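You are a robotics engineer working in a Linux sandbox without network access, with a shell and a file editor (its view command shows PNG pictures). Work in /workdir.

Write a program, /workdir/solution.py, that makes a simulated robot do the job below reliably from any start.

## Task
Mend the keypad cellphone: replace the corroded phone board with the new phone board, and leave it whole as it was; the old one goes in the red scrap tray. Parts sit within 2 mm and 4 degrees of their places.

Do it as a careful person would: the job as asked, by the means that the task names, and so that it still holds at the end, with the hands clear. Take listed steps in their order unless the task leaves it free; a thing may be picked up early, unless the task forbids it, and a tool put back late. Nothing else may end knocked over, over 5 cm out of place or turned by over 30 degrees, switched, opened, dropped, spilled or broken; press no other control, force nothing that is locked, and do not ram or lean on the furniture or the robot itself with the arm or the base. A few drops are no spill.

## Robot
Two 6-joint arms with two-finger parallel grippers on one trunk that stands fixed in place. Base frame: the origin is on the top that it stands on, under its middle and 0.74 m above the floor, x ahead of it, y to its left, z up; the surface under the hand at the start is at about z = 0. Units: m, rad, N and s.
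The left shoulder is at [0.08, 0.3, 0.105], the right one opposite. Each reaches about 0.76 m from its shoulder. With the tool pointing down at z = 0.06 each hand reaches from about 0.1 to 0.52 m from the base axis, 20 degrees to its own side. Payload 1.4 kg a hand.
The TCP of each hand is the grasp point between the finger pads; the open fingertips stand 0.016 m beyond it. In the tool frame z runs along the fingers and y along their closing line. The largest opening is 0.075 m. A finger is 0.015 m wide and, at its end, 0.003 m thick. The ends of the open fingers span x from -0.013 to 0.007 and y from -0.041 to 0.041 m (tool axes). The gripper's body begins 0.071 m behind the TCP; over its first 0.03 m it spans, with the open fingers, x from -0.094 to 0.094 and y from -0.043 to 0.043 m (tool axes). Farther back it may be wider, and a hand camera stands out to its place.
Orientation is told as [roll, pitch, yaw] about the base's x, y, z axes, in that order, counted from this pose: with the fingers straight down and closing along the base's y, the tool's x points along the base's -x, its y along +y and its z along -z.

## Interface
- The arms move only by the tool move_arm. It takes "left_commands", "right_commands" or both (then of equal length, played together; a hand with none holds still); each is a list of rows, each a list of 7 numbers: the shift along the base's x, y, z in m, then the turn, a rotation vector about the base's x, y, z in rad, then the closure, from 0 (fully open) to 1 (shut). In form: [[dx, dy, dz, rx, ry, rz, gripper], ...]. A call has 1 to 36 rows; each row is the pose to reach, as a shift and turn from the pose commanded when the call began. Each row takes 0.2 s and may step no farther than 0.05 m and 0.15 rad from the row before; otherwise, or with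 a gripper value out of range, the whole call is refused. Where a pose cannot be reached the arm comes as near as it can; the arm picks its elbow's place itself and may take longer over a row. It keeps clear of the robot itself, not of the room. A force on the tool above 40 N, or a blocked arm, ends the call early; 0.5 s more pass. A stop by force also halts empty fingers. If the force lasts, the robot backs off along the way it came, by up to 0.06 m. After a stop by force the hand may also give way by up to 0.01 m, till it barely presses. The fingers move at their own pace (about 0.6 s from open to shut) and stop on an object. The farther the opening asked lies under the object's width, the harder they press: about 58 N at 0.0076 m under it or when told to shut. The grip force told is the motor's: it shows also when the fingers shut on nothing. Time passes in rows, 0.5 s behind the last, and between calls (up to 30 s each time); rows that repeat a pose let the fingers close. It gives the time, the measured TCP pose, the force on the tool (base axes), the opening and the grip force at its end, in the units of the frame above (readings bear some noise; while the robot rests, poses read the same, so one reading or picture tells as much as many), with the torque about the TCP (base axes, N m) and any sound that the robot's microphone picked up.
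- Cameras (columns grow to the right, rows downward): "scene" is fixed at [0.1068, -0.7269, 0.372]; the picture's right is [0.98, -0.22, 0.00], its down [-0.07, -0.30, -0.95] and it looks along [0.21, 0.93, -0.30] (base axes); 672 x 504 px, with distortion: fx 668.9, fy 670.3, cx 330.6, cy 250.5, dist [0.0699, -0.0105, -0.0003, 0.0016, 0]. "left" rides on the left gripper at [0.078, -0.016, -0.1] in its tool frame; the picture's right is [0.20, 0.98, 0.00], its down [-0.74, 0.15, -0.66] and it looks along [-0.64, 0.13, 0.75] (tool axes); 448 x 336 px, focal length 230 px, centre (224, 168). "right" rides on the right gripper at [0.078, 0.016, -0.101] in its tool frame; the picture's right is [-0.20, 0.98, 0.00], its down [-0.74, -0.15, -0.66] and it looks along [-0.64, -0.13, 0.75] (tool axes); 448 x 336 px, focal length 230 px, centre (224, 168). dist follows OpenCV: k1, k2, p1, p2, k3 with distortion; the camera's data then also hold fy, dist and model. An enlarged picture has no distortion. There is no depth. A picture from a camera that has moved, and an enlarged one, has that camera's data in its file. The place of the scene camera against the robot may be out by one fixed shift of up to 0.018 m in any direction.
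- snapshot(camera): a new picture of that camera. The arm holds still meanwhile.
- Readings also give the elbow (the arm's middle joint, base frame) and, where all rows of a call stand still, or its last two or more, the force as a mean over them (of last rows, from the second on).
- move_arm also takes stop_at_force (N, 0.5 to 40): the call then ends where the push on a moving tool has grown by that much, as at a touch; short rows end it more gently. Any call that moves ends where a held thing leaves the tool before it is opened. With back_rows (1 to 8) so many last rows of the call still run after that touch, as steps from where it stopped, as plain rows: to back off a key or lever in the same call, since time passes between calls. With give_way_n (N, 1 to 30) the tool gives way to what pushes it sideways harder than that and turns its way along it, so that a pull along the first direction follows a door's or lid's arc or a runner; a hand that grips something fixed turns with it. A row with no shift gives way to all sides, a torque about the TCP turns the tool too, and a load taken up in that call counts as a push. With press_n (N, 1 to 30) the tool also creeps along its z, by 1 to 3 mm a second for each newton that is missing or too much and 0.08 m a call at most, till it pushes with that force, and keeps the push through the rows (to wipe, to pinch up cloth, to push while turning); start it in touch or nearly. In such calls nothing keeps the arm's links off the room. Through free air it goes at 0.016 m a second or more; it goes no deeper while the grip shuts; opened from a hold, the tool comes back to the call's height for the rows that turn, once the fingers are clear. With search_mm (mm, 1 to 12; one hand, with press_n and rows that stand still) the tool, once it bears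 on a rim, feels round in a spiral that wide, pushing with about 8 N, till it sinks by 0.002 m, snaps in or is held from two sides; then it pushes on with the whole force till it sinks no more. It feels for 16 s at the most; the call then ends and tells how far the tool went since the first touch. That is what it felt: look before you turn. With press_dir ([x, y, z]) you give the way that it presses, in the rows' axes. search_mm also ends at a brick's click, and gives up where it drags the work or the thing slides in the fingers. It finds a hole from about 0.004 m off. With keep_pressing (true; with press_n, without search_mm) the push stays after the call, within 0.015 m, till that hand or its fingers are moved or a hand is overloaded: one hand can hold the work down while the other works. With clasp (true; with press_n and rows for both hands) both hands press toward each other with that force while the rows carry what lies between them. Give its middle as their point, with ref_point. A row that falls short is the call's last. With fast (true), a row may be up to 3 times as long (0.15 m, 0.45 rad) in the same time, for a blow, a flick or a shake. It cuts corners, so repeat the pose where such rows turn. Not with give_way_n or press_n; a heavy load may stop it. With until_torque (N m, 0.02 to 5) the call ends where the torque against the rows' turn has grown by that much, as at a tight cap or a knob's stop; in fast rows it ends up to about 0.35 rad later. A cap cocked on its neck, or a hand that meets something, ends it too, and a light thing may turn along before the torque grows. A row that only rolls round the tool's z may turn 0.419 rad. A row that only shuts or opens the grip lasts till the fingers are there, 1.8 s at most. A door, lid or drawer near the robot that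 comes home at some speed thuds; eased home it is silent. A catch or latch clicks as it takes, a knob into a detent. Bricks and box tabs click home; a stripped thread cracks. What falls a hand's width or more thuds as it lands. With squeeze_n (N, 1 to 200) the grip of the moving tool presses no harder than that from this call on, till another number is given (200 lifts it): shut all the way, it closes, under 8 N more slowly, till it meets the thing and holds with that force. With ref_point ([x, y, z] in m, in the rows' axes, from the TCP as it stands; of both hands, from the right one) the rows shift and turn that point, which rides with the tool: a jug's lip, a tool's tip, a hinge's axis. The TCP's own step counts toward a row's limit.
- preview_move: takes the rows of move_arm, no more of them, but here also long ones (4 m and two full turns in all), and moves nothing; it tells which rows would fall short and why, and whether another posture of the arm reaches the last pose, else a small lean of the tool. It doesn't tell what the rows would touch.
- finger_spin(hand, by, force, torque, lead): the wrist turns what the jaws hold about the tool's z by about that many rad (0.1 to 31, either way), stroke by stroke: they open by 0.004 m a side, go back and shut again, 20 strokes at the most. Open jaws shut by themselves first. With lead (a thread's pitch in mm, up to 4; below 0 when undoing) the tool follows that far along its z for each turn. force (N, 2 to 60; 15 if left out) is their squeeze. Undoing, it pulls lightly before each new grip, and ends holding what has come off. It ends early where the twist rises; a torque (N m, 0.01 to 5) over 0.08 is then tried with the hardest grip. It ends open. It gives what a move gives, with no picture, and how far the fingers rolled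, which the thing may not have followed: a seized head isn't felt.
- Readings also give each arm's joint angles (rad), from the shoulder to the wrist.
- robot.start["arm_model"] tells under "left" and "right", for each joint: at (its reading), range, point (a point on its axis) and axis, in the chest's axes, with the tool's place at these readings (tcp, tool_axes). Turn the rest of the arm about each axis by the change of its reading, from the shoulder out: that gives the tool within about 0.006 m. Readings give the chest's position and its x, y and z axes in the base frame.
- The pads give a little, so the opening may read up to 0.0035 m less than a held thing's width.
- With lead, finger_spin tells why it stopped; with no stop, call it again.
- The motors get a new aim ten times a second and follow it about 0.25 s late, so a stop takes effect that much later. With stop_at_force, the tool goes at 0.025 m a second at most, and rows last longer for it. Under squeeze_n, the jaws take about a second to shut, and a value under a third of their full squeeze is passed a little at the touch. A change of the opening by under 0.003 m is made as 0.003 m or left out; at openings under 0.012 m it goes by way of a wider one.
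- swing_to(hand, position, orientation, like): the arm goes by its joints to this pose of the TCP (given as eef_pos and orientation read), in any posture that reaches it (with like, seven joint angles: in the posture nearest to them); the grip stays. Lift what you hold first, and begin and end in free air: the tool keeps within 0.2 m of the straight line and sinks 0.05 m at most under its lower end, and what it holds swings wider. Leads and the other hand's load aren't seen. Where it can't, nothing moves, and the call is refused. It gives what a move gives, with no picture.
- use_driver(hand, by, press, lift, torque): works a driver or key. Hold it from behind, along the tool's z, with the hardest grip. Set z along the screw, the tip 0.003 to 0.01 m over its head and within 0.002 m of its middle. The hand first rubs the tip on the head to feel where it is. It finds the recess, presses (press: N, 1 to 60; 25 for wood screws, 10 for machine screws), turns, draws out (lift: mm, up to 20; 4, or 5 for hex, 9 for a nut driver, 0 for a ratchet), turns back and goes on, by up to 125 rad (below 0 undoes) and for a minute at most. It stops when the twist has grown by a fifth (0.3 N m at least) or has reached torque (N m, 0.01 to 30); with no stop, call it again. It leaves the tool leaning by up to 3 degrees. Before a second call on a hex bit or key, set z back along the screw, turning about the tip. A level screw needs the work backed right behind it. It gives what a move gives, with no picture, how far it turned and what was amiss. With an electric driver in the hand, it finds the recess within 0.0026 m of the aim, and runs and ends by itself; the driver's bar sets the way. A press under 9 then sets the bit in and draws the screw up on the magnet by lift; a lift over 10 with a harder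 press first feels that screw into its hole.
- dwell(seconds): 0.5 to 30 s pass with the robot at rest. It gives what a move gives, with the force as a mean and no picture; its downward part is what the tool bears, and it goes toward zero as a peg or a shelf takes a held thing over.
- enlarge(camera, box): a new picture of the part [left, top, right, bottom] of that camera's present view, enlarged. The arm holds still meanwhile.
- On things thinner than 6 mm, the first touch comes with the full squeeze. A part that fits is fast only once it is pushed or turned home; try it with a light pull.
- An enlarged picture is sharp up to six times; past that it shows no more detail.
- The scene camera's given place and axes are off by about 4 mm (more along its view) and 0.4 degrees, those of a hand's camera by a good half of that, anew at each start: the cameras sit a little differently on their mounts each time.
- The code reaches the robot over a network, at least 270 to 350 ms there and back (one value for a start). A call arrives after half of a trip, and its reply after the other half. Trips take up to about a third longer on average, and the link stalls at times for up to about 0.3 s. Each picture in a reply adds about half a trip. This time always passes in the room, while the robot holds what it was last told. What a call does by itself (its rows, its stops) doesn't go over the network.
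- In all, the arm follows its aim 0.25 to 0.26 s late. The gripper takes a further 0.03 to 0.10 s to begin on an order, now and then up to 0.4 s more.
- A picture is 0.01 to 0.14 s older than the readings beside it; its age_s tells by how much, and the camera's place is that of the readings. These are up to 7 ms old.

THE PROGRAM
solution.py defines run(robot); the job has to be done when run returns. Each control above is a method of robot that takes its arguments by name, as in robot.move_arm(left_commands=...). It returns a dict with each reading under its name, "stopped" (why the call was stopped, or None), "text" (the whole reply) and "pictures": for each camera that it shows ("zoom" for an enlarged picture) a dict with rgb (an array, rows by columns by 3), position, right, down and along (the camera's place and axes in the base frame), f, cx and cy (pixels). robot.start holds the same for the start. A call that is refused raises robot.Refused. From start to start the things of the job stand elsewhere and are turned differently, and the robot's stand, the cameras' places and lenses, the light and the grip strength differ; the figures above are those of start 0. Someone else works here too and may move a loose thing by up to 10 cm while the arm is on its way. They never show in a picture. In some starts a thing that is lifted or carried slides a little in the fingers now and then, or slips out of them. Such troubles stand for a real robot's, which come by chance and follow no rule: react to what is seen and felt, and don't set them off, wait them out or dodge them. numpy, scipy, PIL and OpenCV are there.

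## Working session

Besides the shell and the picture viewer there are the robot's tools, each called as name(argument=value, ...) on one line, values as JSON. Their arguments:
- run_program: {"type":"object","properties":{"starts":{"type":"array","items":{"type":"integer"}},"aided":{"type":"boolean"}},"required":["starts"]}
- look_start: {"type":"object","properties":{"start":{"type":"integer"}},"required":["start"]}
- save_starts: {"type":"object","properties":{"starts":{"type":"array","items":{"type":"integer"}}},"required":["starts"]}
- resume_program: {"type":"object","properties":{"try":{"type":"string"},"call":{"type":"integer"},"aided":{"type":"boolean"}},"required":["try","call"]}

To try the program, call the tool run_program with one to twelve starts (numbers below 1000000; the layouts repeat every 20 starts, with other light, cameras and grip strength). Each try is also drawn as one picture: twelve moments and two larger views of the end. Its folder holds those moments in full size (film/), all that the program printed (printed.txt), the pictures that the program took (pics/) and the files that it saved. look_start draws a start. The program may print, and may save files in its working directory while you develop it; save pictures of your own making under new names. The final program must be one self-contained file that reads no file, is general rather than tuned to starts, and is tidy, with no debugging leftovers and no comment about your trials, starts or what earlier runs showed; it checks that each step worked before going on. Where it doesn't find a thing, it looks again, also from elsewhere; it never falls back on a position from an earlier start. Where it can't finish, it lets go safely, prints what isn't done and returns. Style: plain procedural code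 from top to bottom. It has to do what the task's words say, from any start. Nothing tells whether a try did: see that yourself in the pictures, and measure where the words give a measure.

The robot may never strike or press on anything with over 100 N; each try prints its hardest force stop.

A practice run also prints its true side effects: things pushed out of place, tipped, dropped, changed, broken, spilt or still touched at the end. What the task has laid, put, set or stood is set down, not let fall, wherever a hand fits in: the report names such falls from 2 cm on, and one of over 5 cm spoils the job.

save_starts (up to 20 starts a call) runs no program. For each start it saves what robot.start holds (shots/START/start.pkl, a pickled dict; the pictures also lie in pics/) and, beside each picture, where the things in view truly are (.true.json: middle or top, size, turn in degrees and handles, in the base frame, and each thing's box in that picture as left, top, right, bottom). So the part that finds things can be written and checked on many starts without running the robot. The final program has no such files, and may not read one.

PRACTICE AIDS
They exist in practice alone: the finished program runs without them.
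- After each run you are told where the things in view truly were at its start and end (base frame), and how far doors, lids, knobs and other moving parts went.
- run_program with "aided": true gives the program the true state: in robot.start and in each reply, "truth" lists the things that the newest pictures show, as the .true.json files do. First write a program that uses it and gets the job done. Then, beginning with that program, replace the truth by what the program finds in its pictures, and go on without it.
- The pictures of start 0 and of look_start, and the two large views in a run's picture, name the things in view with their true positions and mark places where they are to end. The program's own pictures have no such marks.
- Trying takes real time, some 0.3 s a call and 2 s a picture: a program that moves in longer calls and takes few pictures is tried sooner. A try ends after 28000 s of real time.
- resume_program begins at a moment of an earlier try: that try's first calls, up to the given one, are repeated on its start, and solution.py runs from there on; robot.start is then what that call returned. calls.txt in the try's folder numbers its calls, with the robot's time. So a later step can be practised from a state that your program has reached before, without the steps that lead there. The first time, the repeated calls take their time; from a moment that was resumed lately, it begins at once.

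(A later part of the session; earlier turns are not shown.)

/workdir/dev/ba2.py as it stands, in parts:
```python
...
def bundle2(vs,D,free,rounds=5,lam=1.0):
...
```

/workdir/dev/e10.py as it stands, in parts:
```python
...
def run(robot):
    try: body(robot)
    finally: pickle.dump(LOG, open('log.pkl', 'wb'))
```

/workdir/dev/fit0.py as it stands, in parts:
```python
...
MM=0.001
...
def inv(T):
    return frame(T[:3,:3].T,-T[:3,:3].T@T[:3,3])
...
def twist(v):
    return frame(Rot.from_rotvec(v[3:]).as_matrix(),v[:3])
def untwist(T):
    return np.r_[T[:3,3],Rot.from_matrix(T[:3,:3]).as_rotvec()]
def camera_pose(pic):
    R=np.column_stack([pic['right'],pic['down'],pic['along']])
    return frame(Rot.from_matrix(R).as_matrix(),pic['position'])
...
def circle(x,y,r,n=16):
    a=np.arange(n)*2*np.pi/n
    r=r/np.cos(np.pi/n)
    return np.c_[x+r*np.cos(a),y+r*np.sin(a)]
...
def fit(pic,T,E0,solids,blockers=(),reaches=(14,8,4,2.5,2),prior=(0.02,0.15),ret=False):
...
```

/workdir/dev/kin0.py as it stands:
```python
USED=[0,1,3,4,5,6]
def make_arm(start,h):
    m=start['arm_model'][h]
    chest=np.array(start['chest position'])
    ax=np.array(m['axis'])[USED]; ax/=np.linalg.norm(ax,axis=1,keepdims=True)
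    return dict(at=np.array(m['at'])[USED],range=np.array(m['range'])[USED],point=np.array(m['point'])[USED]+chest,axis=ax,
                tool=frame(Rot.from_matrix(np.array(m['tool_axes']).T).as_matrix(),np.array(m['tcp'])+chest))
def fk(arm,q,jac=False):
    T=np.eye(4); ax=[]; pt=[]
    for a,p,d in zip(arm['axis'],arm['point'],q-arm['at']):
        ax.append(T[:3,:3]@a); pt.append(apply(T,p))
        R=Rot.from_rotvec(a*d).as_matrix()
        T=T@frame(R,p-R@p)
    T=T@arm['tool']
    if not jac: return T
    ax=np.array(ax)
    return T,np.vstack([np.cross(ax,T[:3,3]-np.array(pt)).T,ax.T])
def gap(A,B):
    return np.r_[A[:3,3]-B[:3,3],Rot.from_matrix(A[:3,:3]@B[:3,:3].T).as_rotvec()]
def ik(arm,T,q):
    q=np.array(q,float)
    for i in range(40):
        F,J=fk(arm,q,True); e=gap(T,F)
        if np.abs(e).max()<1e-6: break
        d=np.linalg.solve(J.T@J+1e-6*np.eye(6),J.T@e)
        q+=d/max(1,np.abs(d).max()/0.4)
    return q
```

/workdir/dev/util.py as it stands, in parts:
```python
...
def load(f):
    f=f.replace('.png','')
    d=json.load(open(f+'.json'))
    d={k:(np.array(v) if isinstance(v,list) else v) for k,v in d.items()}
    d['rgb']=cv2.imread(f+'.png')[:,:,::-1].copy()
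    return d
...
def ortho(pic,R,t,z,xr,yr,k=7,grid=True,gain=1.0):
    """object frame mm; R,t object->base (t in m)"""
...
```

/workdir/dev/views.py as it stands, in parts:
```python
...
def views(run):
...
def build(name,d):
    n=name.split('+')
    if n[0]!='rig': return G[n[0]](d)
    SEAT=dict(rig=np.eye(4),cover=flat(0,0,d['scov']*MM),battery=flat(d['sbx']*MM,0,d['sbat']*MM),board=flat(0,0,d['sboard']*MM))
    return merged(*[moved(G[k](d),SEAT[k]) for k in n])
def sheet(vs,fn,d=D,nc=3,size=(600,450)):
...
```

View /workdir/pics/a.png

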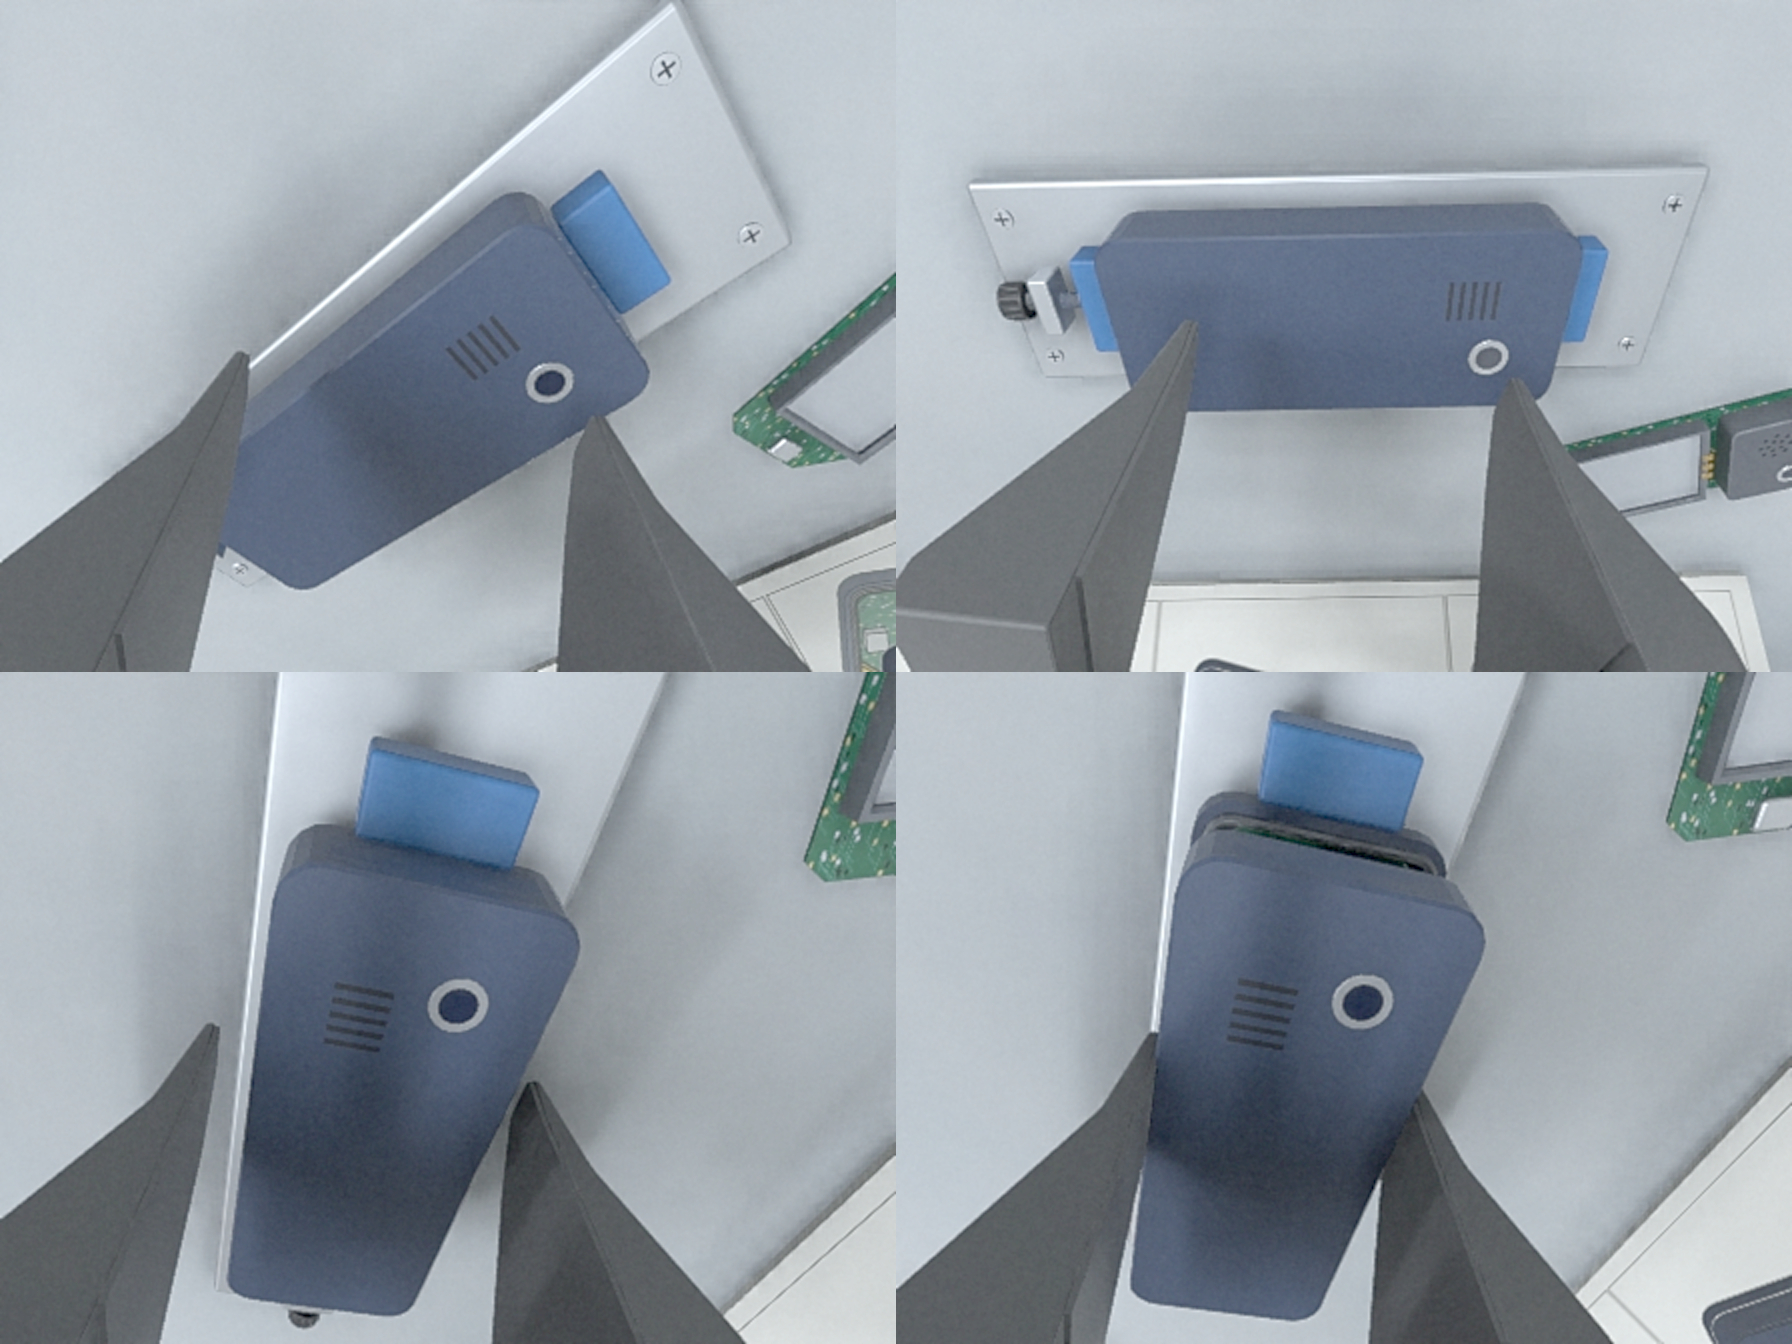

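```bash
cd /workdir/dev; cat > ba3.py <<'E'
from views import *
from ba2 import bundle2
import views as V
from util import ortho
D1,_=pickle.load(open('ba2.pkl','rb'))
D1.update(cvx=62,cvy=27,cvz=13.6,clx=-42,cly=9,clz=14.2,clo=5.45,cli=3.65)
def multi(v,E,S):
    best=None
    for dx,dz,ry in [(0,0,0),(2,0,0),(-2,0,0),(0,3,0),(0,-3,0),(2,3,0),(-2,-3,0),(0,0,.03),(0,0,-.03),(4,0,0),(-4,0,0)]:
        r=fit(v['p'],v['T']@twist(np.array([dx*MM,0,dz*MM,0,ry,0])),E,S,v['bl'],reaches=(5,3,2),prior=(.02,.08))
        if best is None or r['n']>best['n']: best=r
    return best
vs=[]
for run in('013_start4','013_start15','012_start18'): vs+=[v for v in views(run) if 'cover' in v['name'] and (len(v['bl'])==1) and not(run[:3]=='012' and v['name']=='rig+cover' and int(v['file'])>100)]
for v in vs:
    E,S=build(v['name'],D1); r=multi(v,E,S); print(v['run'],v['file'],v['name'],round(r['share'],2),r['n'],(untwist(inv(v['T'])@r['T'])*1000).round(1)); v['T']=r['T']
D2=bundle2(vs,D1,'cvx cvy cvz clx cly clz clo cli'.split(),5)
pickle.dump((D2,vs),open('ba3.pkl','wb'))
sheet([v for v in vs if v['run'][:3]=='013' and v['file'] in('028','012','040','315')][:4],'/workdir/pics/a.png',D2,2,(896,672))
acc=[]
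for v in vs:
    if v['name']!='rig+cover': continue
    W=camera_pose(v['p'])@v['T']
    im=ortho(v['p'],W[:3,:3],W[:3,3],21+D2['cvz'],(-55,-25),(-20,20),k=20,grid=False).astype(float); acc.append(im/im.mean())
im=np.median(acc,0); g=im.mean(2)
cv2.imwrite('/workdir/pics/b.png',np.clip(im*110,0,255).astype(np.uint8))
print(np.c_[np.arange(0,600,4)/20-55,g[500:640].mean(0)[::4]].round(2).tolist())
print(np.c_[20-np.arange(400,800,5)/20,g[400:,150:400].mean(1)[::5]].round(2).tolist())
E
time python ba3.py
```

```text
013_start4 004 rig+cover 0.75 302 [-0.8 -0.2  0.6 -5.3  3.1  0.1]
013_start4 008 rig+cover 0.66 305 [-0.1 -0.2  0.2  3.4  0.8 -0.7]
013_start4 012 rig+cover 0.63 332 [ 0.1  0.4  0.1 30.   1.2 -0.4]
013_start4 016 rig+cover 0.68 349 [-0.7 -0.1  0.1 -5.4 29.   2. ]
013_start4 020 rig+cover 0.94 415 [-0.  -0.   0.1  0.7  1.4 -0.3]
013_start4 024 rig+cover 0.71 394 [ -1.9  -0.5   1.4  -2.2 -14.5  -5.1]
013_start4 027 rig+cover 0.72 309 [-0.4 -0.2  0.4 -6.   4.3 -0.1]
013_start4 031 rig+cover 0.77 288 [ 1.1 -0.3  0.3 -9.9  8.7 -0.2]
013_start4 040 rig+cover 0.76 274 [-0.4 -0.3  0.4 -6.8  4.7  0.3]
013_start4 315 cover 0.76 135 [-0.  -0.   0.1 -0.9  1.1  0.5]
013_start15 004 rig+cover 0.82 460 [-0.5 -0.1  0.3 -0.2  4.2  0.9]
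013_start15 008 rig+cover 0.56 257 [  0.1  -0.3   0.1 -10.1  -3.2  -1. ]
013_start15 012 rig+cover 0.36 183 [  4.1  -1.3   2.9 -41.6  48.1  -4.4]
013_start15 016 rig+cover 0.78 269 [ 0.8 -0.   0.2 -1.8  9.4 -0. ]
013_start15 020 rig+cover 0.94 348 [ 0.  -0.1  0.1  0.3 -0.8  0.3]
013_start15 024 rig+cover 0.67 376 [-0.1  2.  -1.4 85.9 15.4  0.8]
013_start15 028 rig+cover 0.8 453 [ 0.3 -0.4  0.5 -7.7 17.5  1.9]
013_start15 033 rig+cover 0.78 290 [  0.9  -0.4   0.  -11.7  13.9  -0.6]
013_start15 043 rig+cover 0.77 275 [  0.9  -0.4  -0.3 -10.4  15.2  -2.3]
013_start15 289 cover 0.86 155 [-0.   0.  -0.  -0.6  0.9  0.2]
012_start18 003 rig+cover 0.73 318 [-0.1 -0.3  1.2 -6.2 21.8 -0.2]
012_start18 008 rig+cover 0.75 279 [ 0.  -0.4 -0.  -9.3  0.1 -1.3]
012_start18 025 rig+cover 0.7 252 [ 1.2 -0.3  0.6 -8.5  2.8  0.3]
012_start18 048 cover 0.72 130 [ 0.  -0.   0.1 -3.7  0.5  1.1]
012_start18 332 cover 0.85 188 [-0.   0.   0.1  1.8  0.2 -0.3]
012_start18 336 cover 1.0 218 [-0.  -0.   0.1 -0.5  0.7 -0.2]
012_start18 351 cover 0.95 209 [-0.  -0.   0.  -1.4  0.7 -0.4]
012_start18 358 cover 0.8 141 [-0.   0.1  0.   0.3  0.5  1.3]
012_start18 363 cover 0.64 116 [-0.  -0.1  0.4 -5.8 -2.7 -0.2]
012_start18 377 cover 0.64 115 [ 0.  -0.1  0.3 -6.2 -2.3 -0.1]
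012_start18 383 cover 0.64 116 [-0.  -0.1  0.3 -5.  -1.8 -0.1]
012_start18 385 cover 0.64 114 [ 0.  -0.1  0.3 -4.6 -1.9 -0.2]
012_start18 392 cover 0.62 112 [ -0.   -0.2   0.4 -12.8  -1.7   0.2]
012_start18 409 cover 0.69 124 [-0.  -0.   0.1  1.9  0.6  0.2]
012_start18 413 cover 0.64 115 [-0.  -0.1  0.2 -4.  -1.1  0.2]
012_start18 418 rig+board+battery+cover 0.74 288 [-0.3 -0.2  0.5 -6.2  4.  -0.3]
0 0.732 {'cvx': 62.02, 'cvy': 26.85, 'cvz': 14.15, 'clx': -41.8, 'cly': 9.09, 'clz': 14.8, 'clo': 5.5, 'cli': 3.66}
1 0.739 {'cvx': 61.93, 'cvy': 26.85, 'cvz': 14.43, 'clx': -41.71, 'cly': 9.11, 'clz': 15.03, 'clo': 5.49, 'cli': 3.66}
2 0.732 {'cvx': 62.03, 'cvy': 26.84, 'cvz': 14.23, 'clx': -41.78, 'cly': 9.14, 'clz': 14.59, 'clo': 5.5, 'cli': 3.67}
3 0.74 {'cvx': 62.11, 'cvy': 26.83, 'cvz': 14.1, 'clx': -41.83, 'cly': 9.16, 'clz': 14.42, 'clo': 5.5, 'cli': 3.67}
4 0.738 {'cvx': 62.14, 'cvy': 26.82, 'cvz': 14.03, 'clx': -41.85, 'cly': 9.16, 'clz': 14.32, 'clo': 5.5, 'cli': 3.66}
sd {'cvx': 0.03, 'cvy': 0.02, 'cvz': 0.07, 'clx': 0.05, 'cly': 0.03, 'clz': 0.11, 'clo': 0.02, 'cli': 0.02}
[[-55.0, 0.99], [-54.8, 0.99], [-54.6, 1.0], [-54.4, 0.99], [-54.2, 0.99], [-54.0, 0.99], [-53.8, 0.99], [-53.6, 0.99], [-53.4, 0.99], [-53.2, 0.99], [-53.0, 0.99], [-52.8, 0.99], [-52.6, 0.99], [-52.4, 0.99], [-52.2, 0.99], [-52.0, 0.99], [-51.8, 0.99], [-51.6, 1.0], [-51.4, 1.0], [-51.2, 1.0], [-51.0, 0.99], [-50.8, 0.99], [-50.6, 0.99], [-50.4, 0.99], [-50.2, 0.99], [-50.0, 1.0], [-49.8, 0.99], [-49.6, 0.99], [-49.4, 0.99], [-49.2, 0.99], [-49.0, 0.99], [-48.8, 0.99], [-48.6, 0.99], [-48.4, 0.99], [-48.2, 0.99], [-48.0, 0.99], [-47.8, 0.99], [-47.6, 0.99], [-47.4, 0.99], [-47.2, 0.99], [-47.0, 0.99], [-46.8, 0.99], [-46.6, 0.99], [-46.4, 0.99], [-46.2, 0.99], [-46.0, 0.98], [-45.8, 0.98], [-45.6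, 0.98], [-45.4, 0.98], [-45.2, 0.98], [-45.0, 0.98], [-44.8, 0.98], [-44.6, 0.98], [-44.4, 0.98], [-44.2, 0.98], [-44.0, 0.99], [-43.8, 0.98], [-43.6, 0.98], [-43.4, 0.98], [-43.2, 0.98], [-43.0, 0.98], [-42.8, 0.98], [-42.6, 0.98], [-42.4, 0.98], [-42.2, 0.96], [-42.0, 0.91], [-41.8, 0.83], [-41.6, 0.74], [-41.4, 0.69], [-41.2, 0.68], [-41.0, 0.7], [-40.8, 0.76], [-40.6, 0.82], [-40.4, 0.89], [-40.2, 0.94], [-40.0, 0.95], [-39.8, 0.96], [-39.6, 0.96], [-39.4, 0.96], [-39.2, 0.92], [-39.0, 0.85], [-38.8, 0.82], [-38.6, 0.75], [-38.4, 0.69], [-38.2, 0.68], [-38.0, 0.69], [-37.8, 0.73], [-37.6, 0.8], [-37.4, 0.85], [-37.2, 0.92], [-37.0, 0.93], [-36.8, 0.92], [-36.6, 0.93], [-36.4, 0.95], [-36.2, 0.92], [-36.0, 0.86], [-35.8, 0.8], [-35.6, 0.74], [-35.4, 0.69], [-35.2, 0.68], [-35.0, 0.69], [-34.8, 0.73], [-34.6, 0.79], [-34.4, 0.85], [-34.2, 0.89], [-34.0, 0.9], [-33.8, 0.9], [-33.6, 0.93], [-33.4, 0.94], [-33.2, 0.92], [-33.0, 0.85], [-32.8, 0.78], [-32.6, 0.74], [-32.4, 0.69], [-32.2, 0.68], [-32.0, 0.69], [-31.8, 0.72], [-31.6, 0.78], [-31.4, 0.83], [-31.2, 0.89], [-31.0, 0.92], [-30.8, 0.92], [-30.6, 0.93], [-30.4, 0.94], [-30.2, 0.92], [-30.0, 0.86], [-29.8, 0.78], [-29.6, 0.75], [-29.4, 0.7], [-29.2, 0.68], [-29.0, 0.68], [-28.8, 0.71], [-28.6, 0.76], [-28.4, 0.8], [-28.2, 0.87], [-28.0, 0.89], [-27.8, 0.9], [-27.6, 0.92], [-27.4, 0.92], [-27.2, 0.92], [-27.0, 0.93], [-26.8, 0.94], [-26.6, 0.95], [-26.4, 0.94], [-26.2, 0.92], [-26.0, 0.92], [-25.8, 0.91], [-25.6, 0.91], [-25.4, 0.91], [-25.2, 0.91]]
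[[0.0, 0.92], [-0.25, 0.92], [-0.5, 0.92], [-0.75, 0.92], [-1.0, 0.92], [-1.25, 0.92], [-1.5, 0.92], [-1.75, 0.92], [-2.0, 0.92], [-2.25, 0.93], [-2.5, 0.91], [-2.75, 0.88], [-3.0, 0.86], [-3.25, 0.85], [-3.5, 0.84], [-3.75, 0.84], [-4.0, 0.84], [-4.25, 0.84], [-4.5, 0.85], [-4.75, 0.85], [-5.0, 0.85], [-5.25, 0.85], [-5.5, 0.85], [-5.75, 0.86], [-6.0, 0.86], [-6.25, 0.86], [-6.5, 0.87], [-6.75, 0.87], [-7.0, 0.87], [-7.25, 0.88], [-7.5, 0.88], [-7.75, 0.88], [-8.0, 0.88], [-8.25, 0.88], [-8.5, 0.89], [-8.75, 0.89], [-9.0, 0.9], [-9.25, 0.9], [-9.5, 0.9], [-9.75, 0.91], [-10.0, 0.92], [-10.25, 0.92], [-10.5, 0.93], [-10.75, 0.93], [-11.0, 0.93], [-11.25, 0.94], [-11.5, 0.94], [-11.75, 0.94], [-12.0, 0.95], [-12.25, 0.95], [-12.5, 0.96], [-12.75, 0.96], [-13.0, 0.96], [-13.25, 0.96], [-13.5, 0.98], [-13.75, 1.01], [-14.0, 1.04], [-14.25, 1.05], [-14.5, 1.05], [-14.75, 1.06], [-15.0, 1.06], [-15.25, 1.06], [-15.5, 1.06], [-15.75, 1.06], [-16.0, 1.06], [-16.25, 1.06], [-16.5, 1.07], [-16.75, 1.07], [-17.0, 1.07], [-17.25, 1.07], [-17.5, 1.08], [-17.75, 1.08], [-18.0, 1.09], [-18.25, 1.09], [-18.5, 1.09], [-18.75, 1.09], [-19.0, 1.09], [-19.25, 1.1], [-19.5, 1.1], [-19.75, 1.1]]
real	0m12.543s
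user	0m11.660s
sys	0m0.847s
```

View /workdir/pics/a.png

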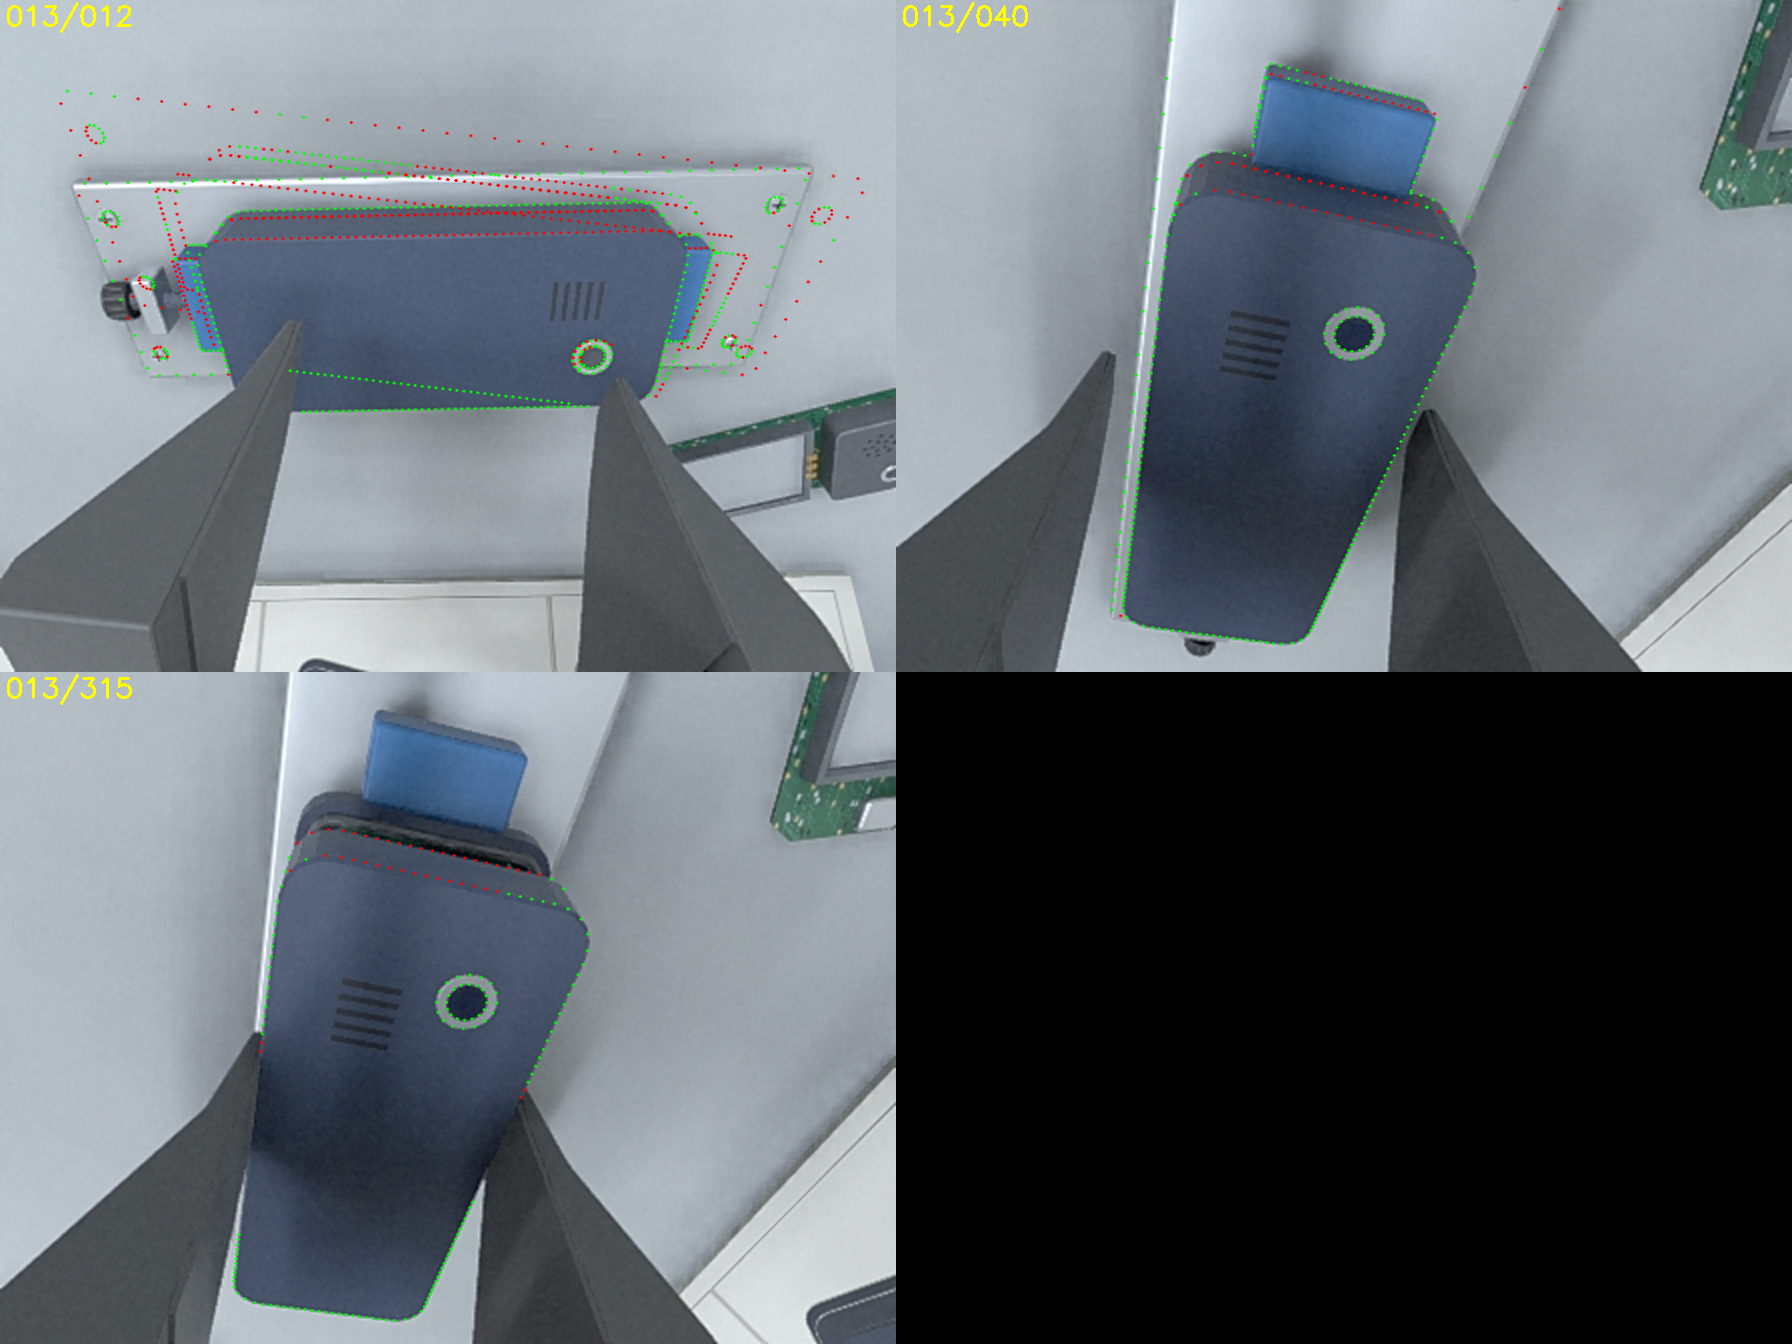

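```bash
cd /workdir; cat > dev/top.py <<'E'
import json,glob,cv2,numpy as np
def things(s):
    T={}
    for f in glob.glob(f'/workdir/shots/{s}/pics/*.true.json'):
        for t in json.load(open(f))['things']: T[t['name']]=t
    return T
if __name__=='__main__':
  ims=[]
  for s in range(20):
    T=things(s); im=np.full((330,360,3),255,np.uint8); k=330
    P=lambda p:(int(190-p[1]*k),int(300-p[0]*k*1.0))
    for y in(.3,-.3):
        cv2.circle(im,P((.06,y)),int(.47*k),(200,200,200),1); cv2.circle(im,P((.06,y)),4,(0,0,0),-1)
    cv2.circle(im,P((0,0)),16,(0,0,0),1)
    for n,c in [('leaflet',(0,160,160)),('blue back cover',(200,0,0)),('new phone board',(0,160,0)),('red scrap tray',(0,0,220))]:
        if n not in T: print(s,'no',n); continue
        t=T[n]; a=np.radians(t['yaw']); R=np.array([[np.cos(a),-np.sin(a)],[np.sin(a),np.cos(a)]])
        sz=np.array(t['size'][:2]) if 'cover' not in n else np.array([.204,.065])
        q=(np.array([[1,1],[1,-1],[-1,-1],[-1,1]])*sz/2)@R.T+t['centre'][:2]
        cv2.polylines(im,[np.array([P(p) for p in q])],True,c,1,cv2.LINE_AA)
        if 'board' in n: cv2.circle(im,P(R@[-.034,0]+t['centre'][:2]),3,c,-1)
    cv2.putText(im,str(s),(5,20),0,.6,(0,0,0),1); cv2.rectangle(im,(0,0),(359,329),(0,0,0),1); ims.append(im)
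  cv2.imwrite('/workdir/pics/a.png',np.vstack([np.hstack(ims[i:i+5]) for i in range(0,20,5)]))
E
python dev/top.py
```

```text
(no output)
```

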